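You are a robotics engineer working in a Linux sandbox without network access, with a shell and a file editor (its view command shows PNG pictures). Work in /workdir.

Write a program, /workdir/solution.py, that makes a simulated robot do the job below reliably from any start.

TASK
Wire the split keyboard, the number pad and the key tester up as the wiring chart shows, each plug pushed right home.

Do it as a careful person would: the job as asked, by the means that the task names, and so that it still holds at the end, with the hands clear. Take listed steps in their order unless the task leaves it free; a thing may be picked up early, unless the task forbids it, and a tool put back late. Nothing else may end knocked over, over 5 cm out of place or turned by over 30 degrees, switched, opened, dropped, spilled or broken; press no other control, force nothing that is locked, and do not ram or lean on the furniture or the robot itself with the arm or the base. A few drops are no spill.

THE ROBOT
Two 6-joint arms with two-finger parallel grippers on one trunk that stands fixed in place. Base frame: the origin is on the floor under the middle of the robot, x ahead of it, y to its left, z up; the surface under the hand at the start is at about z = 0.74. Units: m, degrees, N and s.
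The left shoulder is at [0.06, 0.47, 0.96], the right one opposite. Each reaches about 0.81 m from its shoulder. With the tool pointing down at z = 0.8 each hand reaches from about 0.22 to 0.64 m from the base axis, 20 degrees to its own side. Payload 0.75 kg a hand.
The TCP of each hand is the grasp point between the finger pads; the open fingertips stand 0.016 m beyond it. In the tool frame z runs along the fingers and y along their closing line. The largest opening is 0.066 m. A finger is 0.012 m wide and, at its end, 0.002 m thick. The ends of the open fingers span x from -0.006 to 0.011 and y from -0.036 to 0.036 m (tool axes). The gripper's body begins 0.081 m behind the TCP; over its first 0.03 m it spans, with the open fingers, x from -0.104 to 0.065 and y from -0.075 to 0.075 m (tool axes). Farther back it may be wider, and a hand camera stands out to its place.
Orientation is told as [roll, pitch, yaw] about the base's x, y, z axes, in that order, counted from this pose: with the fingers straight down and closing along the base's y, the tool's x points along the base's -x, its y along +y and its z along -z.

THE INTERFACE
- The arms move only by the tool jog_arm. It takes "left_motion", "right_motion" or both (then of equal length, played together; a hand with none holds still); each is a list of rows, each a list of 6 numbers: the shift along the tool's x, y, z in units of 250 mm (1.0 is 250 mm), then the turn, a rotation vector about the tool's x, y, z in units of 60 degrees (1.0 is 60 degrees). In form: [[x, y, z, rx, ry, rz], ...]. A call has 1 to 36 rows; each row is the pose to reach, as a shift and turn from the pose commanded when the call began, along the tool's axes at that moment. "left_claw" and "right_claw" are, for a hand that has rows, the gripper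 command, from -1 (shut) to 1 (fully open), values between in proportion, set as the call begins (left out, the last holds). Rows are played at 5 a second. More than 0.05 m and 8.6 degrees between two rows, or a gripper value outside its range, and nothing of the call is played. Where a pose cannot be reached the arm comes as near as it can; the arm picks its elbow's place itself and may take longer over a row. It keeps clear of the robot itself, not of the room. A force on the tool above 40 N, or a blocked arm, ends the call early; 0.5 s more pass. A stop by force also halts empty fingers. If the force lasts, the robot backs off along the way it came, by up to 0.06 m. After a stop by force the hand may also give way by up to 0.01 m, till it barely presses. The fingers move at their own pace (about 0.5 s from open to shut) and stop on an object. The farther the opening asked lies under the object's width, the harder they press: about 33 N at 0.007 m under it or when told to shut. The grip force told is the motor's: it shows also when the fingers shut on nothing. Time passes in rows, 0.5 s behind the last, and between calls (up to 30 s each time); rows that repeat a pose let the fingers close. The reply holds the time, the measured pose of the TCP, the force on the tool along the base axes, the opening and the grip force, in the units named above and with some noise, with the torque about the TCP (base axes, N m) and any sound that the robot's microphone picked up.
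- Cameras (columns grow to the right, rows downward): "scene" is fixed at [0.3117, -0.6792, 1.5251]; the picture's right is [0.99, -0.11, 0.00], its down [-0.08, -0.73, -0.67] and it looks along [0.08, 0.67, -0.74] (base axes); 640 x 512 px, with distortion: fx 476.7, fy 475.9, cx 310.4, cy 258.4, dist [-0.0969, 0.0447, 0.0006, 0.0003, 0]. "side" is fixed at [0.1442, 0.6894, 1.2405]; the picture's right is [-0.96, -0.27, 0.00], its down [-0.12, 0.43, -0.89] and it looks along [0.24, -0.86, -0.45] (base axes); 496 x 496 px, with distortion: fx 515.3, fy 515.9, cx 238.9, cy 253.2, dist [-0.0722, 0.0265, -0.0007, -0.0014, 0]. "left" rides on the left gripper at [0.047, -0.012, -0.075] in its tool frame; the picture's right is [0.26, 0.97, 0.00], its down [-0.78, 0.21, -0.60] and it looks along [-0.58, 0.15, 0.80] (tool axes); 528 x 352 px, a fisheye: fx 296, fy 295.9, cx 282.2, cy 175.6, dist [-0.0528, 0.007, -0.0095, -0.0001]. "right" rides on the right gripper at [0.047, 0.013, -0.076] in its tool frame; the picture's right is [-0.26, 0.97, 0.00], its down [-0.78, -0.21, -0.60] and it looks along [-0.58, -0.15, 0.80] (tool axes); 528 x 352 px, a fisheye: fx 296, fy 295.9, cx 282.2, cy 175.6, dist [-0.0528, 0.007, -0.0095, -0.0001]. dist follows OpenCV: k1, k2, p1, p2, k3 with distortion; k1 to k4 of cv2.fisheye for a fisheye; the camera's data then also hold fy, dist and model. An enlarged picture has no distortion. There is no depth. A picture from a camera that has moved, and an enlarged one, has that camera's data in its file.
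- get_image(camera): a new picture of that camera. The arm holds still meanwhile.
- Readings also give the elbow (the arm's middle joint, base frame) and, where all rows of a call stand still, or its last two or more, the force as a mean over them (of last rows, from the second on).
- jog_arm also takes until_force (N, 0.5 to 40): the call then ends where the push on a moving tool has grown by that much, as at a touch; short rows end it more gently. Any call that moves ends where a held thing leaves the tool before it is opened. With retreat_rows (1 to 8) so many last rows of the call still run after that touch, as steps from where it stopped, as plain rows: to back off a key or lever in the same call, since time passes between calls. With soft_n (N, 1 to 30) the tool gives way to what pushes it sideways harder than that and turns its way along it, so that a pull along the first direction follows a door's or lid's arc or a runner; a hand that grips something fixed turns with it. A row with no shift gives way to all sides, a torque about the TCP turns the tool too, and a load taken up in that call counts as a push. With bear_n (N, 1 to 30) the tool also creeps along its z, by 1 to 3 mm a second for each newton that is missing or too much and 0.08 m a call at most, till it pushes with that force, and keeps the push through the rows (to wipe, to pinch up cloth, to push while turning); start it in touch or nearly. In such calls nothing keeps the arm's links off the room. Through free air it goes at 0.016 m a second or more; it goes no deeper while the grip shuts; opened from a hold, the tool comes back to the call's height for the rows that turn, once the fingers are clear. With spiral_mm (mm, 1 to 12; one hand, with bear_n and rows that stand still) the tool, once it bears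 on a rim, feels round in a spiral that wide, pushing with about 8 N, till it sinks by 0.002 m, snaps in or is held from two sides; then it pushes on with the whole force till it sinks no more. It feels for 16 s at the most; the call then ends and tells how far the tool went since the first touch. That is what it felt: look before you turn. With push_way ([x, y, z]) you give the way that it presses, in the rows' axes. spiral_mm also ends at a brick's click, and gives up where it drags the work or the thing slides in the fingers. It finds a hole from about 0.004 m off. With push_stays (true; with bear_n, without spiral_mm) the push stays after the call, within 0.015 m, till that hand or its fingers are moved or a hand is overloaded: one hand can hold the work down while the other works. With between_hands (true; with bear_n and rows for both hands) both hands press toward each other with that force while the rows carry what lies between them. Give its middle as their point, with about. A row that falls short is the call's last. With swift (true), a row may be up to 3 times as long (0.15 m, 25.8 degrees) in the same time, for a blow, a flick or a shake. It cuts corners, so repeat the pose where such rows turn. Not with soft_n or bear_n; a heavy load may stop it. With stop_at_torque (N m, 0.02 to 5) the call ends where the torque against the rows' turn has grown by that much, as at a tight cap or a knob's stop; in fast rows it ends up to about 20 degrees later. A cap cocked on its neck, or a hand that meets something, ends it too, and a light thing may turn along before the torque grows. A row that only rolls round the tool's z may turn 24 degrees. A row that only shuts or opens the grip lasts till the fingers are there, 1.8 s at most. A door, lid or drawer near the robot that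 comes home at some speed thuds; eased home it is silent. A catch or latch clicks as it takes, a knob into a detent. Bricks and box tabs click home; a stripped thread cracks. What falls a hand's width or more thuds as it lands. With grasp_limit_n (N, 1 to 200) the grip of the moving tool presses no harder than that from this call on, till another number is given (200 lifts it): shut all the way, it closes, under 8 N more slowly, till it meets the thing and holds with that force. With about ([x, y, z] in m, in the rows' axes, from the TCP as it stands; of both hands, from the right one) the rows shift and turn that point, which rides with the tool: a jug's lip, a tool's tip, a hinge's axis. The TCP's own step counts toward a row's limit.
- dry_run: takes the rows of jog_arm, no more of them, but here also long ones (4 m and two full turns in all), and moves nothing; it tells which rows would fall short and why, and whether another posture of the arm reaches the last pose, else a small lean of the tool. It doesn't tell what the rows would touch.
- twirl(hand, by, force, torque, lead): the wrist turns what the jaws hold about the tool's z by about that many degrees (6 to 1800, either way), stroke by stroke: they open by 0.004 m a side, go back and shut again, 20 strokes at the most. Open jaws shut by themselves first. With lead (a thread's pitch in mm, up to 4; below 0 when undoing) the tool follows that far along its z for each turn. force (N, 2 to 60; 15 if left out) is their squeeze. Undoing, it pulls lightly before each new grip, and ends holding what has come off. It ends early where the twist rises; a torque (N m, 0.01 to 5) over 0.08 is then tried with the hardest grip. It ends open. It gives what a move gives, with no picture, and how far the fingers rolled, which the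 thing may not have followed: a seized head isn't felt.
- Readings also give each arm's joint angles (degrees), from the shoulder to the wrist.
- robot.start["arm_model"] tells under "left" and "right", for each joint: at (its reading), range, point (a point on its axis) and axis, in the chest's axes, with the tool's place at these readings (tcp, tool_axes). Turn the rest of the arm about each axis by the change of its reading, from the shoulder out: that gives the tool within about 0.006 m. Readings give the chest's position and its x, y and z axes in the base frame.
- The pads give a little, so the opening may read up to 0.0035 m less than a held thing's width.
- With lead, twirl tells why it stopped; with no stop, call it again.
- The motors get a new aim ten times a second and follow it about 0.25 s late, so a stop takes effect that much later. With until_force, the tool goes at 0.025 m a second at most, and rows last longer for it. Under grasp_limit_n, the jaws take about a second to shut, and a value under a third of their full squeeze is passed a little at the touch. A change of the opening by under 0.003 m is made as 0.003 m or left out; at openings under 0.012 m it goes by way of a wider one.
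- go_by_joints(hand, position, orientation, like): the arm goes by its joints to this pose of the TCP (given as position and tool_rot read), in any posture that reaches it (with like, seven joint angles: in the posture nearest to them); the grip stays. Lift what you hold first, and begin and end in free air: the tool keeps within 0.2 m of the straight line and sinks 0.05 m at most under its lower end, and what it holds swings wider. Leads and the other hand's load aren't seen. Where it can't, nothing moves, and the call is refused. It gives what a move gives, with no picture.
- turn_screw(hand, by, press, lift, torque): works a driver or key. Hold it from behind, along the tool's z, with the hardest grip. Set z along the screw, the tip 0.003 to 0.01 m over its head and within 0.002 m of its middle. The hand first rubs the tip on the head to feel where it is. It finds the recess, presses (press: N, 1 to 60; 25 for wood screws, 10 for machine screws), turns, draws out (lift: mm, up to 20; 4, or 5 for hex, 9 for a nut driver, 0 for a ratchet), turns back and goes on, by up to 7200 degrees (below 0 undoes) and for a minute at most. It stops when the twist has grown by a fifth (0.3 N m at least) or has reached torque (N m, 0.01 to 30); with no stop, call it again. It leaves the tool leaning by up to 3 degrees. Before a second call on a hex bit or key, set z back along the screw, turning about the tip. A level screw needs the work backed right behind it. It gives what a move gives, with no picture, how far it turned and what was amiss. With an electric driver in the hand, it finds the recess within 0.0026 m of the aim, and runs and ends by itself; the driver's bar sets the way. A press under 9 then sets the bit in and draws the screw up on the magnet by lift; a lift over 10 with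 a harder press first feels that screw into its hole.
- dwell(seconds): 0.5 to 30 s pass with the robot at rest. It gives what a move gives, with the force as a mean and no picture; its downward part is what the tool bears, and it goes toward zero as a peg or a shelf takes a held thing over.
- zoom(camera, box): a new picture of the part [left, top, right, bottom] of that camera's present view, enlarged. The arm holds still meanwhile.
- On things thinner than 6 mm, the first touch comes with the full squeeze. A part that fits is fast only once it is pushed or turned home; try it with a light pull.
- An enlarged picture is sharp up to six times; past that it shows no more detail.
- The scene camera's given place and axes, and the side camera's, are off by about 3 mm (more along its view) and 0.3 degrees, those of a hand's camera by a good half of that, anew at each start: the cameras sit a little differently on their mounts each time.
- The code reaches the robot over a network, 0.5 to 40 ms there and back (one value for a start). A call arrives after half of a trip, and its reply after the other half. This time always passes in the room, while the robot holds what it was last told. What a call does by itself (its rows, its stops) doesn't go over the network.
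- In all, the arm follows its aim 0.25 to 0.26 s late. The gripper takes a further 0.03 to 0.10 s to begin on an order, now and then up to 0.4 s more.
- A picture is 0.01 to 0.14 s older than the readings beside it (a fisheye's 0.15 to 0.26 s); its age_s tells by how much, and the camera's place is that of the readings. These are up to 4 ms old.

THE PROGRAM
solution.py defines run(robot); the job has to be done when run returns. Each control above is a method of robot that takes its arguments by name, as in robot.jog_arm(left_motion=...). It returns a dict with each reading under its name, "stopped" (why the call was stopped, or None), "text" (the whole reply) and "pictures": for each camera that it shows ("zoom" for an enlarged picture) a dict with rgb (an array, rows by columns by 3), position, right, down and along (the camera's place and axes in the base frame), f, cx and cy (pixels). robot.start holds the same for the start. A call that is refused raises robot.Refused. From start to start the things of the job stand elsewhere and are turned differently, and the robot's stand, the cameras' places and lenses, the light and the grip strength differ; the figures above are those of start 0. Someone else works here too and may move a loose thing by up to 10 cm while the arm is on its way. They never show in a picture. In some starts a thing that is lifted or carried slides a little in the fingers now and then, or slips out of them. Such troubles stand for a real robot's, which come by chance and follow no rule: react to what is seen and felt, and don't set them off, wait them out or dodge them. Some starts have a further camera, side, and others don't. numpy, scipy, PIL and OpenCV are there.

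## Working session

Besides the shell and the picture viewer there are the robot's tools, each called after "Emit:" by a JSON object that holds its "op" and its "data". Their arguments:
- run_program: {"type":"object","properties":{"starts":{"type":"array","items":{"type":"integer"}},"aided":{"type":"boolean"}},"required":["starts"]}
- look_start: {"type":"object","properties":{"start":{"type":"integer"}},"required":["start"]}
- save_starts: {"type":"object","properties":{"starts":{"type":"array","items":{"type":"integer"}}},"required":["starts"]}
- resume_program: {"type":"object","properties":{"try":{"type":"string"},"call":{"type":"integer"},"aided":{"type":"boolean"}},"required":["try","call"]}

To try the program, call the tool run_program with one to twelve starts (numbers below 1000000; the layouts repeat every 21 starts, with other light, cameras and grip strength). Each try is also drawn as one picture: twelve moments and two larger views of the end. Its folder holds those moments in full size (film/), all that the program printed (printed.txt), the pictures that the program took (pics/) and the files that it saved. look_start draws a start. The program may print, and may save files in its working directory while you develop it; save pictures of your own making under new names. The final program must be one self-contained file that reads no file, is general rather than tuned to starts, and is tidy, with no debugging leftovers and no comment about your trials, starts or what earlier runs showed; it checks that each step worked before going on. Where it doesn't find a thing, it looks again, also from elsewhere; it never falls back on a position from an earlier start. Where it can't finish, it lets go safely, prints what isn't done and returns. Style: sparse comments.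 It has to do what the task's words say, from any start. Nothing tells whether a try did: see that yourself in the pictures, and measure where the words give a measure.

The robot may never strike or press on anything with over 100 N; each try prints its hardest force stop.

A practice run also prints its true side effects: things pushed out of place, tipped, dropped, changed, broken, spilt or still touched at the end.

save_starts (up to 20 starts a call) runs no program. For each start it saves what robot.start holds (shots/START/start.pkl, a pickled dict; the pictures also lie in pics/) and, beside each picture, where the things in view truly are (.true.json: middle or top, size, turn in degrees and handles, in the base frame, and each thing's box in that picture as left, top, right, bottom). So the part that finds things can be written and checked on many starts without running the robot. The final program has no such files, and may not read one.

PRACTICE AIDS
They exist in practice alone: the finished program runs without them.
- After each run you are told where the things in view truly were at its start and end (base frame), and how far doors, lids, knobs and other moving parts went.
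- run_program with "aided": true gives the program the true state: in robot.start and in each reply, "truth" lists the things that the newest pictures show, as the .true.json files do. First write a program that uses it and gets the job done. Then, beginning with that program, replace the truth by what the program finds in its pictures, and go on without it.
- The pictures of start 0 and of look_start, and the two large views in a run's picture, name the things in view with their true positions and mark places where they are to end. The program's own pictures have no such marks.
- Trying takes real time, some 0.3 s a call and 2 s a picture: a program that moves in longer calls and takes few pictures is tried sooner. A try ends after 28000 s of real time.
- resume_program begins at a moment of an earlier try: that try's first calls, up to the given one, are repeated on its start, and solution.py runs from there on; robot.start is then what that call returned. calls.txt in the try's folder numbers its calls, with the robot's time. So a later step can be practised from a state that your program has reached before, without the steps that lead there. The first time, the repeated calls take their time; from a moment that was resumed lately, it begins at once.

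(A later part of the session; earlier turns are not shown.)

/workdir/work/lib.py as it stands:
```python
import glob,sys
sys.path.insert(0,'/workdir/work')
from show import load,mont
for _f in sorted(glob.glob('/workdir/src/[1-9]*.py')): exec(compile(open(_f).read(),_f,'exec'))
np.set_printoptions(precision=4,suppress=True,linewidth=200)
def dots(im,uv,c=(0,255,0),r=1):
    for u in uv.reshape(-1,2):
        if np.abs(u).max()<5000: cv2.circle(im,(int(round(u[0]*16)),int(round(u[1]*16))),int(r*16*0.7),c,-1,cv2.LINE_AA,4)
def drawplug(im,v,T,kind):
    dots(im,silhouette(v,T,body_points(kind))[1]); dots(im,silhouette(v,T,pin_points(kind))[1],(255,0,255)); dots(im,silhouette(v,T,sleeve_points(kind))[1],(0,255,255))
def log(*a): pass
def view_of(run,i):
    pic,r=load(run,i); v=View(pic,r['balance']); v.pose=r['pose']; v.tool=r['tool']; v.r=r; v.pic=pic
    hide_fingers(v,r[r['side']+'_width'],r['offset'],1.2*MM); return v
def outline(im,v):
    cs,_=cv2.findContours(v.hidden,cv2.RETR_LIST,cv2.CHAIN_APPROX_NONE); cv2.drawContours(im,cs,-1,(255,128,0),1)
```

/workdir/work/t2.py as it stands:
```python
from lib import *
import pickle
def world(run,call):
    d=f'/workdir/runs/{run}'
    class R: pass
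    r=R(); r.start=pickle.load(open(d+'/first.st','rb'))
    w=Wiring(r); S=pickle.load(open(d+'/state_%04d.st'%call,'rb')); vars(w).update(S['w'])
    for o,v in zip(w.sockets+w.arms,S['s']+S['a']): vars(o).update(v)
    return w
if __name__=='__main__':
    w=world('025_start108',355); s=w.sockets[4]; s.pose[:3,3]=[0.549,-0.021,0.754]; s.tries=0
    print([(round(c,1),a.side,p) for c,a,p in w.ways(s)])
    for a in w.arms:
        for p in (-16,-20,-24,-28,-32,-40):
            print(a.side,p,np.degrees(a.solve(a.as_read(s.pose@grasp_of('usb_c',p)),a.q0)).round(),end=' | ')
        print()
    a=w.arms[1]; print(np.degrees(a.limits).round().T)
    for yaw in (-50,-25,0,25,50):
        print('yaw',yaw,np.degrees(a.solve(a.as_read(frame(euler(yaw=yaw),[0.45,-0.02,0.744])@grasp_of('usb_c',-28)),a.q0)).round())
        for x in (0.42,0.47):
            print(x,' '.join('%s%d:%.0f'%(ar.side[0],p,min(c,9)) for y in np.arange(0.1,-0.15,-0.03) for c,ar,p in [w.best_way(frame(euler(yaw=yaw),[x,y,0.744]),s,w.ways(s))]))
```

```bash
cd /workdir; sed -n 520,745p src/60_job.py
```

```text
                break
        if plug.finder:
            plug.finder.high_error[:2] += 0.7 * np.clip(plug.middle() - expected, -0.02, 0.02)[:2]
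            log('  high', plug.finder.side, (plug.middle() - expected) * 1e3, plug.finder.high_error * 1e3)
        return far, near

    def close_on(self, arm, start, goal, opening):
        """Lowers the fingers at start, slides them over the table to goal and shuts them; gives the width held."""
        if not (arm.step(shift(z=0.024) @ start, claw=opening) and arm.anchored):
            raise Setback('the hand did not get over the plug')
        for up in (0.014, 0.006):
            arm.nudge(PAD, carry(start, PAD) + up * UP, learn=up > 0.01)
        way = carry(goal, PAD) - carry(start, PAD)
        for part in np.linspace(0, 1, 2 + int(norm(way) / 0.012)) if norm(way) > MM else ():
            arm.nudge(PAD, carry(start, PAD) + part * way + 1.5 * MM * UP, learn=False)
        arm.nudge(PAD, carry(goal, PAD), learn=False)
        miss = carry(arm.pose(), PAD) - carry(goal, PAD)
        log('  down', miss * 1e3, np.array(arm.value('contact_force')))
        if miss[2] > 1.2 * MM:
            if arm.value('contact_force')[2] < 4:
                arm.nudge(PAD, carry(goal, PAD) - 0.7 * min(miss[2], 0.004) * UP, learn=False)
                log('  lower', (carry(arm.pose(), PAD) - carry(goal, PAD)) * 1e3, np.array(arm.value('contact_force')))
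            arm.step(arm.pose(), force=NO_FORCE, rest=1)
        arm.grip(0)
        log('  grip', '%.1f' % (arm.value('width') * 1e3), arm.value('grip_force'))
        return arm.value('width') + PAD_GIVE

    def grasp(self, arm, plug, pitch, flipped=False):
        """Closes the fingers on a plug. Tells whether they hold it by its sides, and whether a cable lies across it."""
        width = BODIES[plug.kind][1] * MM
        opening = width + 0.009
        strands = find_strands(plug, self.hover(arm, plug, grasp_of(plug.kind, pitch, flipped)))
        roll = angles(plug.pose)[0]
        clearance = -1.0 if abs(roll) > 15 else 4.3 if self.fumbles[plug.sort] % 2 else 1.2
        grasp = grasp_of(plug.kind, pitch, flipped, clearance * MM)
        offset, caught = landing(grasp, opening, strands)
        log('  strands', len(strands), offset * 1e3, caught, angles(plug.pose))
        if caught > 200 and self.fumbles[plug.sort] in (0, 1, 4, 5):
            self.fumbles[plug.sort] |= 1
            raise self.fumble(plug, 'lies under a cable')
        goal = stance(plug) @ grasp
        floor = carry(plug.pose, body_points(plug.kind))[:, 2].min() + (clearance - 0.5) * MM
        goal = goal @ shift(z=min(0, carry(goal, hand_points(opening))[:, 2].min() - floor))
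        start = shift(*level(plug.pose)[:3, 0] * offset) @ goal
        held = self.close_on(arm, goal if self.obstructed(start, opening) else start, goal, opening)
        square = -1.0 < (held - width) / MM < 0.6
        if not square and (abs(roll) < 15 or not 0.007 < held < width + 0.003):
            self.let_go(arm)
            raise self.fumble(plug, 'was not gripped cleanly')
        plug.in_hand = inv(arm.pose()) @ stance(plug)
        plug.in_hand[1, 3] = arm.finger_offset
        if not square:
            # Held on edge: it is to be let go a little above the table, rolled back or, the next time, rolled on.
            self.on_edge[plug.sort] += 1
            plug.in_hand = plug.in_hand @ inv(frame(euler(38 * np.sign(roll) * (-1)**self.on_edge[plug.sort]), 0.012 * UP))
        across = (np.abs(strands - [-0.004, 0, 0.008]) < [0.02, 0.003, 0.006]).all(1).sum()
        log('  across', across)
        return square, offset < -MM or across > 20

    def lift(self, arm, plug, back):
        """Draws what is held back along the table and raises it."""
        start = shift(*back + 0.004 * UP) @ arm.pose()
        arm.step(shift(-0.008, 0, max(0.016, CARRY_HEIGHT - 0.004 - plug.pose[2, 3])) @ start,
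                 [start] if norm(back) else [], force=NO_FORCE, pace=0.015)
        if not arm.anchored:
            arm.anchor(shift(z=0.02) @ arm.reading())

    def pick(self, arm, plug, socket, pitch, flipped=False):
        square, from_under = self.grasp(arm, plug, pitch, flipped)
        self.held, self.fumbles[plug.sort], self.misses = (arm, plug, socket), 0, []
        self.lift(arm, plug, level(plug.pose)[:3, 0] * -0.04 * from_under)
        return square

    def crowding(self, place, colour):
        """How much cable lies about a place; that of the given colour counts less."""
        return sum((0.3 if other == colour else 1) * np.exp(-(((marks - place[:2]) / [0.035, 0.028])**2).sum(1)).sum()
                   for other, marks in self.clutter) / 12

    def before_row(self, place):
        """Whether a place lies on the table in front of the devices."""
        return place[0] > 0.22 and self.sockets[-1].pose[1, 3] - 0.1 < place[1] < self.sockets[0].pose[1, 3] + 0.02

    def has_slack(self, socket, place, run):
        """Whether the cord, at this run from the socket's plug, can be at a place without pulling at its other end."""
        twin = self.twin(socket)
        return twin.state == EMPTY or norm(carry(twin.pose, [-0.04, 0, 0]) - place) < LENGTHS[socket.colour] - run - 0.05

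    def pulls(self, floor, plug, socket):
        """Ways to pull a plug away by its cord, as (cost, frame on the cord, shift), the best first."""
        start, pulls = plug.middle(), []
        runs = floor.runs_from(plug.colour, start)
        for crowd, T in floor.pinches(plug.colour, (runs > 0.04) & (runs < 0.2)):
            run = floor.at(runs, T[:3, 3])
            for length, yaw in product((0.05, 0.08, 0.11), range(70, 291, 22)):
                way = length * euler(yaw=yaw)[:, 0]
                end = T[:3, 3] + way
                if norm(start - end) > run + 0.03 and self.before_row(end) and self.has_slack(socket, end, run):
                    rest = end + run * unit(start - end)
                    cost = (crowd / 6 + 12 * run + 8 * length + self.crowding(rest, plug.colour)
                            + 80 * max(0, rest[0] + 0.07 - socket.pose[0, 3]) + 8 * abs(rest[1] - socket.pose[1, 3]))
                    pulls.append((cost, T, way))
        return sorted(pulls, key=lambda pull: pull[0])

    def pinch_at(self, arm, T):
        """What it costs to take a cord at T, and the tool's pose for it."""
        turns = [tool_axes(pitch, heading(T) + yaw) for pitch, yaw in product((0, -12, -24), (0, 180))]
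        tools = [frame(R, T[:3, 3] - R @ [2.5 * MM, 0, 16 * MM] - MM * UP) for R in turns]
        costs = [self.hold_cost(arm, tool, 0.02) + k / 10 for k, tool in enumerate(tools)]
        return min(costs), tools[np.argmin(costs)]

    def plan_pull(self, arm, plug, socket):
        start = plug.middle()
        for aside in np.roll([0, -0.06, 0.06], socket.tries):
            view = self.overview(arm, [0.33, start[1] + aside, TABLE + 0.22], box_points(shift(*start), -200, 20, 140, 0))
            floor = Floor(view, start[:2] - [0.24, 0.2], start[:2] + [0.04, 0.2], TABLE + 3 * MM)
            for _, T, way in self.pulls(floor, plug, socket)[:90:3]:
                strain, tool = self.pinch_at(arm, T)
                if strain + arm.strain(shift(*way) @ tool) < 8:
                    log('  pull', T[:3, 3] * 1e3, heading(T), way * 1e3)
                    return tool, way
        raise Setback(f'the {plug.colour} cord cannot be taken')

    def drag(self, plug, socket):
        """Pulls a plug out of a tight place by its cord."""
        log('DRAG', plug.colour)
        arm = self.arms[int(plug.middle()[1] + 0.03 * (-1)**socket.tries < 0)]
        self.fumbles[plug.sort] += 1
        self.misses.append((plug.colour, plug.middle()))
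        tool, way = self.plan_pull(arm, plug, socket)
        for back in (0.08, 0.045):
            place = carry(tool, [0, 0, 0.016])
            self.travel(arm, tool @ shift(z=-back))
            floor = Floor(self.look(arm, box_points(shift(*place), -45, 45, 45, 0)), place[:2] - 0.06, place[:2] + 0.06,
                          TABLE + 3 * MM)
            pinches = list(floor.pinches(plug.colour, norm(floor.points - place[:2], axis=-1) < 0.03))
            if not pinches:
                raise Setback(f'the {plug.colour} cord is not where it was')
            _, tool = self.pinch_at(arm, min(pinches, key=lambda pinch: pinch[0] + norm(pinch[1][:3, 3] - place) / MM)[1])
        if not 0.002 < self.close_on(arm, tool, tool, 0.02) < 0.006:
            self.let_go(arm)
            raise Setback(f'the {plug.colour} cord was not gripped cleanly')
        start = shift(z=0.012) @ arm.pose()
        arm.step(shift(*way - 0.006 * UP) @ start, [start, shift(*way) @ start], force=NO_FORCE, pace=0.008)
        self.let_go(arm)
        self.fumbles[plug.sort] = self.fumbles[plug.sort] // 4 * 4 + 4

    def sight(self, arm, plug, socket=None, search=7):
        """Measures the plug in the fingers, and the socket through the gap between them."""
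        if arm.value('width') < 0.005:
            self.let_go(arm)
            raise Setback(f'the {plug.colour} plug slipped out')
        H = plug.in_hand
        points = box_points(arm.pose() @ H, -34, PINS[plug.kind][0], 8, 5)
        view = self.look(arm, np.vstack([points, box_points(socket.pose, 0, 0, 8, 9)]) if socket else points)
        yaw = 180 * (H[0, 0] > 0)
        flat = frame(FINGERS_DOWN @ euler(0, np.degrees(np.arctan2(H[2, 0], abs(H[0, 0]))), yaw), H[:3, 3])
        pivot = shift(*carry(inv(flat), PAD))
        starts = [view.tool @ flat @ pivot @ frame(euler(0, tilt), [x * MM, 0, z * MM]) @ inv(pivot) for x, z, tilt in SLIPS]
        P, share = best_fit(view, starts, plug.sort, spread(3, [1, 8, 1]), 2.5)
        log('  hand', (inv(view.tool) @ P)[:3, 3] * 1e3, angles(FINGERS_DOWN @ (inv(view.tool) @ P)[:3, :3]), '%.2f' % share)
        if share < 0.4:
            raise Setback(f'the {plug.colour} plug does not sit in the fingers')
        plug.in_hand = H = inv(view.tool) @ P
        arm.finger_offset = float(np.clip(H[1, 3], -0.003, 0.003))
        if not socket:
            return False
        hide_fingers(view, arm.value('width'), arm.finger_offset, 0.4 * MM)
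        view.hide(view.pixels(body_points(plug.kind), P), 0.5 * view.scale(P))
        if socket.tries < 4 and -9 < self.tip(arm, plug, socket)[0] / MM < -2 and snagged(view, P, plug.kind):
            raise Setback(f'a cord hangs on the {plug.colour} plug')
        view.hide(view.pixels(pin_points(plug.kind), P), 0.5 * view.scale(P))
        for score, S in search_face(view, socket.pose, [socket.kind], search, search, (0,), 0.2)[:2]:
            S, share = fit_socket(view, S, socket.kind, spread(2.5, [0.5, 0.3, 1.5]), 1.0)
            log('  sock', (inv(socket.pose) @ S)[:3, 3] * 1e3, '%.2f %.2f' % (score, share), np.array(likeness(view, S, socket.kind)) * 100, 'TIP', carry(inv(S) @ P, [socket.pin, 0, 0]) * 1e3, angles(inv(S) @ P))
            if share > 0.7 and score > 0.6:
                socket.pose = S
                return True
        return False

    def put_down(self, wish=None):
        """Lays the held plug on the table, where it can be taken up again, and lets go."""
        arm, plug, socket = self.held
        plug.pose = arm.pose() @ plug.in_hand
        spot = self.free_spot(arm, plug, socket, wish)
        if spot is None:
            spot = shift(0, 0, TABLE + 0.006 - plug.pose[2, 3]) @ shift(-0.03) @ plug.pose
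        log('  lay', spot[:3, 3] * 1e3, heading(spot))
        tool = spot @ inv(plug.in_hand)
        arm.step(shift(z=0.003) @ tool, [shift(-0.012, 0, 0.01) @ arm.pose(), shift(z=CARRY_HEIGHT - spot[2, 3]) @ tool],
                 force=NO_FORCE, pace=0.02)
        plug.pose = spot
        self.let_go(arm)

    def let_go(self, arm):
        arm.grip(min(arm.value('width') + 0.011, WIDE_OPEN))
        self.held = None
        arm.step(shift(-0.003, 0, 0.035) @ arm.pose(), force=NO_FORCE, rest=0, pace=0.015)

    # Plugging in

    def tip(self, arm, plug, socket):
        """The pin's tip in the socket's frame."""
        return carry(inv(socket.pose) @ arm.pose() @ plug.in_hand, [socket.pin, 0, 0])

    def tool_for(self, plug, socket, depth):
        return socket.pose @ shift(depth - socket.pin) @ inv(plug.in_hand)

    def check_hold(self, arm, plug, socket):
        tool = self.tool_for(plug, socket, socket.pin)
        x, _, z = carry(inv(socket.face()) @ tool, hand_points(arm.value('width'))).T
        overlap = SOCKET_HEIGHTS[plug.kind] + BODIES[plug.kind][2] / 2 * MM - z.min()
        meets = (x > -0.001) & (z < (DEVICES[socket.device][1] + 10) * MM)
        if arm.strain(tool, 0.5) == np.inf or z.min() < 0.002 or meets.any() or overlap < (2.5 - 0.5 * socket.tries) * MM:
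            raise Setback(f'the {plug.colour} plug sits badly in the fingers')

    def line_up(self, arm, plug, socket):
        """Brings the pin up to the hole, once the socket has shown past the plug."""
        seen = self.sight(arm, plug, socket, 10)
        for depth in (-0.013, -0.03, -0.02, -0.013):
            self.check_hold(arm, plug, socket)
            arm.step(self.tool_for(plug, socket, depth))
            seen = self.sight(arm, plug, socket, 7 if seen else 14) or seen
            if seen and depth == -0.013:
                break
        if not seen and socket.tries < 2:
            raise Setback(f'{socket.name} does not show past the plug')
```

```bash
cd /workdir; cat src/30_plugs.py; cat work/t_ord.py work/x.py work/build.sh work/sum.py
```

```text
# Plugs. Frame: middle of the body's front, x along the pin, z up. Sizes in mm.
BODIES = {'barrel': (26, 11, 11, 2.0), 'usb_a': (26, 16, 9, 1.5), 'usb_c': (26, 13, 8.3, 1.5), 'jack': (26, 10, 10, 2.0)}
PINS = {'barrel': (9, 5.5, 5.5), 'usb_a': (8, 12, 4.5), 'usb_c': (6, 8.4, 2.6), 'jack': (13, 3.5, 3.5)}
SLEEVE = (9.3, 7.2, 5.0)
CORD = 4.0
CABLES = {'red': ('barrel', 'barrel'), 'blue': ('usb_a', 'usb_c'),
          'yellow': ('usb_a', 'usb_c'), 'green': ('jack', 'jack')}
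LENGTHS = {'red': 0.34, 'blue': 0.43, 'yellow': 0.34, 'green': 0.35}
TINTS = {'red': (1, -0.6, -0.4), 'yellow': (0.5, 0.5, -1), 'blue': (-0.4, -0.6, 1), 'green': (-0.5, 1, -0.5)}
CORNERS = np.array([[x, y, z] for x in (-1, 1) for y in (-1, 1) for z in (-1, 1)], float)
BALL = unit(np.array([[x, y, z] for x in range(5) for y in range(5) for z in range(5) if x + y + z == 4], float))


def body_points(kind):
    length, width, height, radius = BODIES[kind]
    inner = np.array([length, width, height]) / 2 - radius
    return ((CORNERS[:, None] * (inner + radius * BALL)).reshape(-1, 3) - [length / 2, 0, 0]) * MM


def ring(x, diameter):
    a = np.linspace(0, 2 * np.pi, 24, endpoint=False)
    return np.c_[np.full(24, x), np.cos(a) * diameter / 2, np.sin(a) * diameter / 2] * MM


def pin_points(kind):
    if kind in ROUND:
        return np.vstack([ring(0, PINS[kind][1]), ring(PINS[kind][0], PINS[kind][1])])
    return (CORNERS + [1, 0, 0]) * PINS[kind] / 2 * MM


def sleeve_points(kind):
    back = -BODIES[kind][0]
    return np.vstack([ring(back, SLEEVE[1]), ring(back - SLEEVE[0], SLEEVE[2])])


def silhouette(view, T, cloud, spacing=0.7):
    """Evenly spaced points on the outline of a convex cloud, their pixels and outward normals."""
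    uv = view.pixels(cloud, T)
    hull = cv2.convexHull(uv.astype(np.float32), returnPoints=False)[:, 0]
    hull = np.r_[hull, hull[0]]
    sides = np.diff(uv[hull], axis=0)
    run = np.r_[0, np.cumsum(norm(sides, axis=1) + 1e-9)]
    at = np.arange(0, run[-1], max(1.0, spacing * view.scale(T)))
    k = np.searchsorted(run, at, 'right') - 1
    part = ((at - run[k]) / (run[k + 1] - run[k]))[:, None]
    points = cloud[hull[k]] * (1 - part) + cloud[hull[k + 1]] * part
    here = view.pixels(points, T)
    normals = unit(sides[k][:, ::-1] * [1, -1])
    normals *= np.sign(((here - here.mean(0)) * normals).sum(1))[:, None]
    return points, here, normals


def tint(view, colour):
    """How much of this colour each pixel has: the amount, and that as a share of its brightness."""
    if colour not in view.tints:
        rgb = view.rgb * view.balance
        r, g, b = np.moveaxis(cv2.GaussianBlur(rgb, (0, 0), 0.8), -1, 0)
        lead = {'red': r - np.maximum(1.25 * g - 0.25 * b, b), 'yellow': 1.1 * np.minimum(r, g) - 0.1 * np.maximum(r, g) - b,
                'blue': b - np.maximum(r, g), 'green': g - np.maximum(r, b)}[colour]
        view.tints[colour] = rgb @ np.float32(TINTS[colour]), lead / (np.maximum(np.maximum(r, g), b) + 10)
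    return view.tints[colour]


def has_colour(view, colour, uv):
    """Which pixels have the colour itself, and not just its glow on something near."""
    purity = tint(view, colour)[1]
    return sample(purity, uv) > max(0.2, 0.5 * np.percentile(purity[::2, ::2], 99.7))


def fit_plug(view, T, colour, kind, leeway, reach=2.0):
    """Fits the body's outline and the black sleeve's to the picture."""
    amount, purity = tint(view, colour)
    body, sleeve = body_points(kind), sleeve_points(kind)
    cord = np.vstack([ring(x, CORD) for x in -BODIES[kind][0] - SLEEVE[0] - np.array([0, 5])])

    def edges(T, cloud, image, sign, reach, covers, spacing=0.7):
        points, uv, normals = silhouette(view, T, cloud, spacing)
        mask = view.hidden.copy()
        for cover in covers:
            view.hide(view.pixels(cover, T), 0.4 * view.scale(T) + reach / 2, mask)
        seen = view.shows(uv, mask)
        points, uv, normals = points[seen], uv[seen], sign * normals[seen]
        if not seen.any():
            return points, uv, normals, seen[seen]
        offset, fall = find_edges(image, uv, normals, reach)
        return points, uv + normals * offset[:, None], normals, fall > 0.25 * np.percentile(fall, 70)

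    def match(T, reach):
        scale = view.scale(T)
        outer = edges(T, body, amount if reach < max(3.1, 0.35 * scale) else purity, 1, reach, [sleeve])
        if len(outer[0]):
            outer[3][:] &= sample(purity, (outer[1] - outer[2] * max(2, 0.7 * scale))[None])[0] > 0.1
        inner = edges(T, sleeve, view.light, -1, reach, [cord])
        return [np.concatenate(part) for part in zip(outer, inner)]

    reaches = np.maximum(np.array([reach, reach, reach / 2, 0.6, 0.3, 0.3]) * view.scale(T), [4, 4, 3.5, 3.2, 2.5, 2.5])
    return fit_pose(view, T, match, reaches, T, leeway)


def best_fit(view, starts, sort, leeway, reach):
    """The first good fit from these starts, else the best."""
    fits = []
    for T in starts:
        fits.append(fit_plug(view, T, *sort, leeway, reach))
        if fits[-1][1] > 0.72:
            break
    return max(fits, key=lambda fit: fit[1])


def patch(x0, x1, y0, y1, step=2.0):
    xs, ys = (np.linspace(a, b, max(1, int(round((b - a) / step)) + 1)) for a, b in ((x0, x1), (y0, y1)))
    return np.stack(np.meshgrid(xs, ys), -1).reshape(-1, 2)


def grown(mask, radius):
    return cv2.dilate(mask.astype(np.uint8), cv2.getStructuringElement(cv2.MORPH_ELLIPSE, (2 * radius + 1,) * 2)) > 0


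class Floor:
    """The table from above, a pixel a millimetre, as one view shows it."""

    def __init__(self, view, low, high, height):
        self.low, self.height = np.array(low, float), height
        x, y = np.meshgrid(np.arange(low[0], high[0], MM), np.arange(low[1], high[1], MM))
        uv = view.pixels(np.stack([x, y, np.full_like(x, height)], -1))
        self.seen = view.shows(uv)
        self.masks = {colour: has_colour(view, colour, uv) & self.seen for colour in CABLES}
        self.points = np.stack([x, y], -1)
        light = sample(view.light, uv)
        around = cv2.blur(cv2.dilate(light * self.seen, np.ones((21, 21), np.uint8)), (15, 15))
        self.coloured = np.any(list(self.masks.values()), 0)
        self.black = (light < 0.4 * around) & self.seen & ~self.coloured

    def at(self, image, point):
        return sample(image, (point[None, None, :2] - self.low) / MM)[0, 0]

    def candidates(self, colour):
        """Places that look like a plug's body with its sleeve and cable behind it."""
        mask = self.masks[colour]
        own = np.where(mask, 1, np.where(self.coloured | ~self.seen, 0.45, 0)).astype(np.float32)
        black = np.where(self.black, 1, np.where((self.coloured & ~mask) | ~self.seen, 0.4, 0)).astype(np.float32)
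        core = cv2.erode(mask.astype(np.uint8), cv2.getStructuringElement(cv2.MORPH_ELLIPSE, (7, 7)))
        spots = np.argwhere(cv2.dilate(core, np.ones((7, 7), np.uint8))[::2, ::2])[:, ::-1] * 2.0
        spots = spots[::1 + len(spots) // 1500]
        if not len(spots):
            return []
        flank = 11 if CABLES[colour][0] == 'usb_a' else 8.5
        parts = [(own, patch(-11, 11, -4, 4, 2.7), 1.0), (black, patch(-22, -16, -1, 1), 0.6),
                 (own, patch(-31, -26, 0, 0), 0.2), (own, patch(17.5, 20, -4, 4), -0.4),
                 (own, np.vstack([patch(-10, 10, y, y, 4) for y in (-flank, flank)]), -0.4)]
        yaws = np.arange(-180, 180, 6)
        scores = np.array([sum(weight * sample(image, spots[:, None] + local @ euler(yaw=yaw)[:2, :2].T).mean(1)
                               for image, local, weight in parts) for yaw in yaws])
        best, found = scores.max(0), []
        while best.max() > 0.85 and len(found) < 5:
            k = best.argmax()
            middle = frame(euler(yaw=yaws[scores[:, k].argmax()]), np.r_[self.low + spots[k] * MM, self.height])
            found.append((float(best[k]), middle @ shift(13 * MM)))
            best[norm(spots - spots[k], axis=1) < 14] = 0
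        return found

    def crossings(self):
        """The places where one colour cuts another in two, as (x, (upper, lower))."""
        for pair in combinations(CABLES, 2):
            a, b = (self.masks[colour] for colour in pair)
            covered = grown(self.coloured & ~a & ~b | self.black | ~self.seen, 1)
            number, contacts = cv2.connectedComponents(np.uint8(grown(grown(a, 2) & grown(b, 2), 7)))
            for near in (contacts == k for k in range(1, number)):
                labels = [cv2.connectedComponents(np.uint8((own | covered) & near))[1][own & near] for own in (a, b)]
                pieces = [(np.bincount(own) >= 8).sum() for own in labels]
                if min(pieces) == 1 < max(pieces):
                    yield self.points[near][:, 0].mean(), pair if pieces[0] == 1 else pair[::-1]

    def runs_from(self, colour, start):
        """How far each place lies from start along the cord of this colour, which may pass under others."""
        own = self.masks[colour]
        passable = grown(own, 7) | grown(own, 20) & (self.coloured | ~self.seen)
        reached = norm(self.points - start[:2], axis=-1) < 0.015
        runs = np.where(reached, 0, 1).astype(np.float32)
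        for run in np.arange(0.02, 0.25, 0.005):
            reached = grown(reached, 5) & passable
            runs[reached & (runs > run)] = run
        return runs

    def pinches(self, colour, where):
        """Straight pieces of a cord in a region, as (how much else lies at the fingers' place, frame along the cord)."""
        own, others = self.points[self.masks[colour]], self.points[self.coloured & ~self.masks[colour]]
        for point in self.points[self.masks[colour] & where][::14]:
            piece = own[norm(own - point, axis=1) < 0.009]
            variances, axes = np.linalg.eigh(np.cov(piece.T, bias=True))
            if variances[0] < 3.5e-6 and variances[1] > 16e-6:
                beside, mine = (np.abs((marks - piece.mean(0)) @ axes) for marks in (others, own))
                crowd = (beside < 0.016).all(1).sum() + ((mine < 0.015).all(1) & (mine[:, 0] > 0.005)).sum()
                yaw = np.degrees(np.arctan2(*axes[::-1, 1]))
                yield crowd, frame(euler(yaw=(yaw + 90) % 180 - 90), np.r_[piece.mean(0), self.height])


class Plug:
    def __init__(self, colour, kind, pose, quality, sharp=True):
        self.colour, self.kind, self.pose, self.quality, self.sharp = colour, kind, pose, quality, sharp
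        self.sort, self.in_hand, self.finder, self.marks = (colour, kind), None, None, {}
        self.lane = self.middle()[1]

    def middle(self):
        return carry(self.pose, [-13 * MM, 0, 0])


def fit_rolled(view, T, sort):
    """Fits a plug that its cable holds tilted or on edge."""
    period = 90 if sort[1] in ROUND else 180
    fits = [fit_plug(view, T @ frame(euler(roll)), *sort, spread(6, [15, 8, 12]), 3)
            for roll in np.array([-0.25, 0.25, 0.5]) * period]
    P, share = max(fits, key=lambda fit: fit[1])
    return P @ frame(euler(-period * round(angles(P)[0] / period))), share


def fit_candidate(view, score, T, sort, leeway):
    """The plug of this sort at a place on the floor that has scored so; None where it does not fit."""
    nudges = [(0, 0), (-4, 0), (4, 0), (0, -9), (0, 9)][:5 if score > 1.3 else 1]
    starts = [T @ shift(-0.013) @ frame(euler(yaw=yaw), [x * MM, 0, 0]) @ shift(0.013) for x, yaw in nudges]
    P, share = best_fit(view, starts, sort, leeway, 3)
    if share < 0.8 and score > 1.1 and view.scale(T) > 2.5:
        rolled, better = fit_rolled(view, T, sort)
        if better > share + 0.1:
            P, share = rolled, better
    log('  plug', *sort, P[:3, 3] * 1e3, angles(P), '%.2f %.2f' % (score, share)) if share + score > 1.5 else 0
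    if share + score > 1.3 and share > 0.2 and norm(P[:2, 3] - T[:2, 3]) < 0.02:
        return Plug(*sort, P, share + score - 8 * abs(P[2, 3] - T[2, 3]), share > 0.35)
    return None


def find_strands(plug, sightings):
    """Points about a plug, in its level frame, where all of the (view, pose) sightings allow another cable."""
    grid = np.stack(np.meshgrid(np.arange(-66, 22, 1.5), np.arange(-15, 15.1, 1.5), np.arange(-3, 27, 1.5)), -1) * MM
    grid = grid.reshape(len(grid), -1, 3)
    strands = np.zeros(grid.shape[:2], bool)
    for colour in CABLES:
        allowed, shown = True, False
        for view, P in sightings:
            own = view.hidden.copy()
            view.hide(view.pixels(body_points(plug.kind), P), 1.5 * view.scale(P), own)
            uv = view.pixels(grid, level(P))
            hit = has_colour(view, colour, uv)
            allowed &= hit | ~view.shows(uv)
            shown |= hit & view.shows(uv, own if colour == plug.colour else None)
        cord = (grid[..., 0] < -0.031) & (grid[..., 2] < 0.01) & (np.abs(grid[..., 1]) < -0.5 * grid[..., 0] - 0.012)
        strands |= allowed & shown & ~(cord & (colour == plug.colour))
    return grid[strands]


def snagged(view, P, kind):
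    """Whether a cord hangs on the pin of a plug that stands just before its socket."""
    uv = view.pixels(np.insert(patch(0, PINS[kind][0], -7, 7, 0.5), 2, 3, 1)[None] * MM, P)
    return sum((has_colour(view, colour, uv) & view.shows(uv)).sum() for colour in CABLES) > 60
from t_cr2 import *
import lib,time
out=[]
lib.log=lambda *a: out.append(' '.join(str(x) for x in a))
COLS=['red','red','blue','yellow','yellow','blue','green','green']
def prep(run,sw):
    W=world(run,sw['state'])
    for s,c in zip(W.sockets,COLS):
        s.colour,s.sort,s.tries,s.detours=c,(c,s.kind),0,0
        if sw['first']: s.state=EMPTY
    F={f.pic:f for f in floors(run,sw)}
    W.loose=[]
    for c,k,P,q,pic in sw['loose']:
        p=Plug(c,k,P,q); p.marks={c:F[pic].points[m][::5] for c,m in F[pic].masks.items()}; W.loose.append(p)
    W.crossings=[c for f in F.values() for c in f.crossings()]
    return W,F
if __name__=='__main__':
  rounds=eval(sys.argv[1])
  for fn in sorted(glob.glob('sw_*.pk'),key=lambda f:int(f[:-3].split('start')[1])%21):
    run=fn[3:-3]; S=pickle.load(open(fn,'rb'))
    L=int(run.split("start")[1])%21
    if len(sys.argv)>2 and L not in eval(sys.argv[2]): continue
    layers=set()
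    for r in rounds:
        if r>=len(S): break
        W,F=prep(run,S[r])
        o=Order(W.sockets,W.jobs()); layers=set()
        for _, pair in sorted(W.crossings, reverse=True): layers |= set() if pair[::-1] in layers else {pair}
        if L==2 and r==0: layers|={('yellow','red'),('blue','green')}
        o.best(layers)
        mm=lambda a:' '.join('%d'%(x*1e3) for x in a)
        print(f'L{L} r{r}',*[f'{a[0]}>{b[0]}' for a,b in layers],'woven',*[a[0]+b[0] for a,b in o.woven if a<b],'|',out[-1],'|',mm(o.lanes(o.start))+' / '+mm(s.lane for s in o.seats) if len(sys.argv)>2 else '')
RESUME='/workdir/runs/032_start217/state_0281.st'
def HOOK(w):
    if not _last.get('set'):
        _last['set'] = 1; _last['n'] = 0
        for s in w.sockets: s.state = EMPTY if s.name == 'key tester USB 1' else HOME
        for a in w.arms: a.command, a.anchored = a.reading(), False
        w.rig.snaps = w.rig.pops = w.pops = 0
    _last['n'] += 1
    if _last['n'] > 4: raise KeyboardInterrupt
_run = run
def run(robot):
    try: _run(robot)
    except KeyboardInterrupt: pass
# usage: build.sh [file with extra dev lines, e.g. RESUME='/workdir/runs/X/state_0123.st' or def HOOK(w)]
cd /workdir; cat src/[1-9]*.py work/dev.py $1 > solution.py; python3 -m pyflakes solution.py 2>/dev/null; python3 -c "import ast;ast.parse(open('solution.py').read())"
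import sys,re,glob
for run in sys.argv[1:]:
  for d in sorted(glob.glob(f'/workdir/runs/{run}*')):
    print('==',d.split('/')[-1]); line='';pic=0;last=None;ent=0;rep=0
    out=[]
    for l in open(d+'/log.txt'):
        w=l.split()
        if not w: continue
        n=[float(x) for x in re.findall(r'-?\d+\.?\d*',l[l.find('['):])] if '[' in l else []
        if w[0]=='pic': pic=int(w[1])
        elif w[0]=='JOB':
            out.append(line)
            name=l[4:l.find('[')].strip() if '[' in l else l[4:].strip()
            line='%d %s'%(pic,name)+(' (%d,%d|%d) %s'%(n[0],n[1],n[5],' '.join(w[-5:-1])) if n else '')
        elif w[0]=='SHIFT': line+=' SHIFT(%s %s %s %s)'%(w[1][0],w[2],w[3],w[4][0])
        elif w[0]=='DRAG': line+=' DRAG(%s)'%w[1][0]
        elif w[0]=='lay': line+=' lay(%d,%d|%d)'%(n[0],n[1],n[3])
        elif w[0]=='missed': line+=' MISS'
        elif w[0]=='enter': ent+=1
        elif w[0]=='strands': line+=(' land%+d/%s'%(float(w[2]),w[3]) if abs(float(w[2]))>1 or int(w[3])>50 else '')+(' roll%d/%d'%(n[0],n[1]) if abs(n[0])>9 or abs(n[1])>9 else ''); ent=0
        elif w[0]=='down' and (abs(n[1])>3 or abs(n[2])>4.2): line+=' down%s'%n[:3]
        elif w[0]=='grip': line+=' g'+w[1]
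        elif w[0]=='pressed': line+=' e%d P%s%s'%(ent,w[1],'' if n[3] else '(miss %s)'%n[:3])
        elif w[0]=='check':
            f=[float(x) for x in l[:l.find('[')].split()[-3:]]
            line+=' c%.1f'%-n[3] if f[1]>=0.6 and f[2]>=0.6 else ' c?'
        elif w[0]=='SETBACK': line+=' !!'+' '.join(w[1:])
        elif 'heard' in l and 'heard: snap\n' not in l: line+=' <%s@%d>'%(l[l.find('heard')+7:].strip()[:30],pic)
        elif 'stopped in' in l: line+=' <STOP@%d %s>'%(pic,l[l.find('hand)')+6:][:22] if 'force on' not in l else re.search(r'limit at (\d+)',l).group(1)+'N')
    out.append(line)
    for l in out[:40]:
        if l: print(l[:330])
    if len(out)>40: print('...',len(out),out[-1][:200])
```

```bash
cd /workdir/work; time python3 t_ord.py "[0]" "range(21)" 2>&1 | cut -c1-260; cat t_cr2.py | head -60; cat dev.py
```

```text
L0 r0 y>r woven ry |   plan 10.0 179 yc rT ya rR ba bc gm gs | 161 61 -17 202 103 -217 -298 -390 / 245 165 124 82 -16 -123 -197 -275
L1 r0 r>y woven ry |   plan 8.5 262 ba bc yc rR rT ya gm gs | 396 308 176 354 255 9 -178 -278 / 348 266 223 183 82 -17 -92 -169
L2 r0 b>g y>r woven ry bg |   plan 4.5 117 rT yc ya>-89 rR ya gs gm ba bc | 228 130 13 172 72 -180 -117 -211 / 287 210 168 126 34 -77 -152 -244
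L3 r0 y>r woven ry |   plan 10.9 310 ya>95 rT ya rR ba yc bc gm gs | 167 68 -15 122 22 -209 -251 -344 / 247 169 127 86 -20 -119 -193 -274
L4 r0 r>y b>y woven ry |   plan 5.3 81 rT rR>73 rR ya bc ba yc gm gs | 219 144 40 167 74 -139 -237 -336 / 303 212 171 129 42 -66 -141 -235
L5 r0 g>b woven bg |   plan 7.4 226 ya yc ba gm gs>84 bc gs rT rR | 283 187 -45 121 30 -239 -193 -295 / 260 180 138 95 4 -106 -181 -269
L6 r0 woven |   plan 2.6 106 ya yc rT rR ba bc gm gs | 319 223 3 179 71 -137 -236 -340 / 302 210 167 126 37 -61 -136 -216
L7 r0 b>y b>r y>r woven ry br by |   plan 7.5 395 rT ba>109 yc ya>-88 rR ya ba bc gm gs | 221 126 127 173 69 -54 -252 -357 / 300 223 180 139 45 -54 -129 -205
L7 r0 b>y b>r y>r woven ry br by |   plan 7.1 395 rT ba>-101 yc ya>-88 rR ya ba bc gm gs | 223 128 129 175 71 -53 -249 -354 / 301 225 183 141 46 -51 -126 -201
L8 r0 woven |   plan 2.7 71 ya ba yc bc rT rR gm gs | 403 301 78 225 128 -81 -193 -290 / 369 284 241 200 90 -10 -85 -158
L9 r0 woven |   plan 2.7 53 rT rR ya ba yc bc gm gs | 353 253 75 208 107 -90 -202 -303 / 359 268 226 184 82 -9 -84 -160
L10 r0 r>y woven ry |   plan 4.5 59 rT rR ya yc ba bc gm gs | 208 109 -34 117 16 -246 -280 -378 / 249 169 128 85 -13 -107 -182 -263
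L11 r0 y>b woven by |   plan 6.1 210 rT rR yc ya>-77 ba ya bc gm gs | 298 203 112 162 65 -76 -234 -335 / 303 230 188 146 57 -68 -143 -239
L12 r0 r>y woven ry |   plan 3.2 47 rT ya rR yc ba bc gm gs | 232 131 36 193 95 -146 -246 -331 / 304 229 187 145 55 -55 -130 -219
L13 r0 g>b y>r woven ry |   plan 4.2 83 rT ya>-55 rR ya yc ba bc gm gs | 284 183 59 197 100 -108 -170 -236 / 339 260 218 176 87 -7 -81 -162
L14 r0 b>y woven by |   plan 4.5 205 gm gs yc ya rT rR ba bc | 384 276 165 226 124 -17 -94 -179 / 343 258 218 176 86 -12 -87 -170
L15 r0 b>g woven bg |   plan 4.8 176 ya yc rT rR gs gm ba bc | 448 339 103 278 176 -75 -33 -115 / 386 300 257 214 111 27 -46 -136
L16 r0 b>g y>r woven ry bg |   plan 6.5 345 rT yc ya>-108 rR ya ba bc gm gs | 165 63 -35 135 20 -225 -190 -290 / 256 175 132 90 -10 -105 -180 -266
L17 r0 r>y woven ry |   plan 2.7 45 rT ya rR yc ba bc gm gs | 164 79 -49 139 41 -233 -277 -374 / 246 165 122 81 -13 -107 -182 -281
L18 r0 r>y woven ry |   plan 2.7 46 rT ya rR yc ba bc gm gs | 150 59 -39 113 11 -224 -285 -381 / 254 177 136 93 -14 -117 -193 -267
L19 r0 y>r woven ry |   plan 3.8 92 gm gs bc yc rR ba ya rT | 251 159 82 209 116 -99 -150 -251 / 251 164 121 79 -20 -127 -202 -270
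L20 r0 g>b r>y woven ry |   plan 7.4 131 yc ya rT rR ba gm bc gs | 162 68 -78 120 19 -274 -157 -251 / 243 161 119 77 -17 -121 -197 -281
from t2 import *
from itertools import combinations
def floors(run,sw):
    for i,pose,y in sw['floors']:
        v=view_of(run,i); v.pose=pose
        f=Floor(v,(0.21,y-0.14),(sw['front']+0.008,y+0.14),TABLE+5*MM)
        f.rgb=sample(v.rgb,v.pixels(np.concatenate([f.points,np.full(f.points.shape[:2]+(1,),f.height)],-1)))
        f.pic=i
        yield f
def pieces(mask,of):
    labels=cv2.connectedComponents(np.uint8(mask))[1]
    return (np.bincount(labels[of & mask])>=8).sum()
def cross2(self):
    out=[]
    for pair in combinations(CABLES,2):
        a,b=(self.masks[c] for c in pair)
        count,contacts=cv2.connectedComponents(np.uint8(grown(grown(a,2)&grown(b,2),7)))
        rest=grown((self.coloured&~a&~b)|~self.seen,1)
        for k in range(1,count):
            near=contacts==k
            pa,pb=pieces(near&(a|rest),a),pieces(near&(b|rest),b)
            res=pair if pa==1 and pb>1 else pair[::-1] if pb==1 and pa>1 else None
            out.append((res,np.argwhere(near).mean(0),pair,pa,pb))
    return out
COL={'red':(255,0,0),'yellow':(255,230,0),'blue':(40,80,255),'green':(0,200,0)}
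def draw(f,res,title):
    im=(f.rgb*0.6).astype(np.uint8)
    for c,m in f.masks.items(): im[m]=COL[c]
    im=cv2.resize(np.ascontiguousarray(im.transpose(1,0,2)[::-1,::-1]),None,fx=1.1,fy=1.1,interpolation=cv2.INTER_NEAREST)
    H,W=f.seen.shape
    for r,(iy,ix),pair,pa,pb in res:
        p=(int((H-1-iy)*1.1),int((W-1-ix)*1.1))
        cv2.circle(im,p,14,COL[r[0]] if r else (255,255,255),1)
        cv2.putText(im,(r[0][0]+'>'+r[1][0]) if r else f'{pair[0][0]}{pa}{pair[1][0]}{pb}',(p[0]+14,p[1]),0,0.45,(255,255,255),1)
    cv2.putText(im,title,(3,14),0,0.45,(255,0,255),1)
    return im
if __name__=='__main__':
    ims=[]
    for fn in sorted(glob.glob('sw_*.pk')):
        run=fn[3:-3]; S=pickle.load(open(fn,'rb'))
        for r in eval(sys.argv[1]):
            for f in floors(run,S[r]):
                res=cross2(f)
                if res: ims.append(draw(f,res,f'L{int(run.split("start")[1])%21} r{r} p{f.pic}'))
    print(len(ims)); mont(ims[:36],6)


import pickle, time
_log = open('log.txt', 'w')
np.set_printoptions(precision=1, suppress=True, linewidth=200)
def log(*a):
    print(' '.join(' '.join(str(x).split()) if not isinstance(x, str) else x for x in a).replace('[ ', '['), file=_log, flush=True)
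_n = [0]
def keep(picture, view, rig, arm):
    d = {k: v for k, v in rig.reply.items() if k not in ('pictures', 'arm_model')}
    d.update(pose=view.pose, tool=view.tool, balance=view.balance, side=arm.side, offset=arm.finger_offset)
    p = dict(picture); p['rgb'] = cv2.imencode('.jpg', np.asarray(picture['rgb']), [1, 97, cv2.IMWRITE_JPEG_SAMPLING_FACTOR, cv2.IMWRITE_JPEG_SAMPLING_FACTOR_444])[1]
    pickle.dump((p, d), open('%03d_%s.pkl' % (_n[0], arm.side), 'wb'))
    _n[0] += 1
    return '%d call %d t %.0f' % (_n[0] - 1, _calls[0], rig.reply['time'])
_call = Rig.call
_calls = [0]
_last = {}
def _logged(self, name, **kw):
    _calls[0] += 1
    r = _call(self, name, **kw)
    extra = [l for l in r['text'].split('\n') if not l.startswith(('left', 'right', 'chest', 'time', 'every row', 'truth')) and not (l.startswith('stops so far') and not r.get('stopped'))]
    if extra and name not in ('zoom', 'get_image'): log('   [%d %s t=%.1f]' % (_calls[0], name, self.reply['time']), *[e[:200] for e in extra])
    return r
Rig.call = _logged
_advance = Wiring.advance
def _dumping(self):
    robot, self.rig.robot, look, self.look = self.rig.robot, None, self.look, None
    plain = lambda o, skip=(): {k: v for k, v in vars(o).items() if k not in skip}
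    if RESUME and not _last.get('resumed'):
        _last['resumed'] = 1
        d = pickle.load(open(RESUME, 'rb'))
        vars(self).update(d['w']); vars(self.rig).update(d['rig'])
        for o, v in zip(self.sockets + self.arms, d['s'] + d['a']): vars(o).update(v)
    else:
        pickle.dump(dict(w=plain(self, ('rig', 'arms', 'look', 'sockets', 'loose', 'held', 'trouble')), s=[plain(s) for s in self.sockets],
                         a=[plain(a, ('rig', 'wide')) for a in self.arms], rig=dict(snaps=self.rig.snaps, pops=self.rig.pops)), open('state_%04d.st' % _calls[0], 'wb'))
    self.rig.robot, self.look = robot, look
    log('ROUND', self.rounds, 'call', _calls[0])
    HOOK(self)
    return _advance(self)
Wiring.advance = _dumping
_rig_init = Rig.__init__
def _resuming(self, robot):
    if RESUME:
        class R: pass
        first = pickle.load(open(RESUME.rsplit('/', 1)[0] + '/first.st', 'rb'))
        r = R(); r.start = first
        _rig_init(self, r)
        self.robot, self.reply = robot, {**first, **robot.start}
        _calls[0] = int(RESUME[-7:-3])
    else:
        first = dict(robot.start)
        _rig_init(self, robot)
    pickle.dump({k: v for k, v in first.items() if k != 'truth'}, open('first.st', 'wb'))
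Rig.__init__ = _resuming
RESUME = None
def HOOK(w): pass
real	0m8.645s
user	0m8.423s
sys	0m0.604s
```

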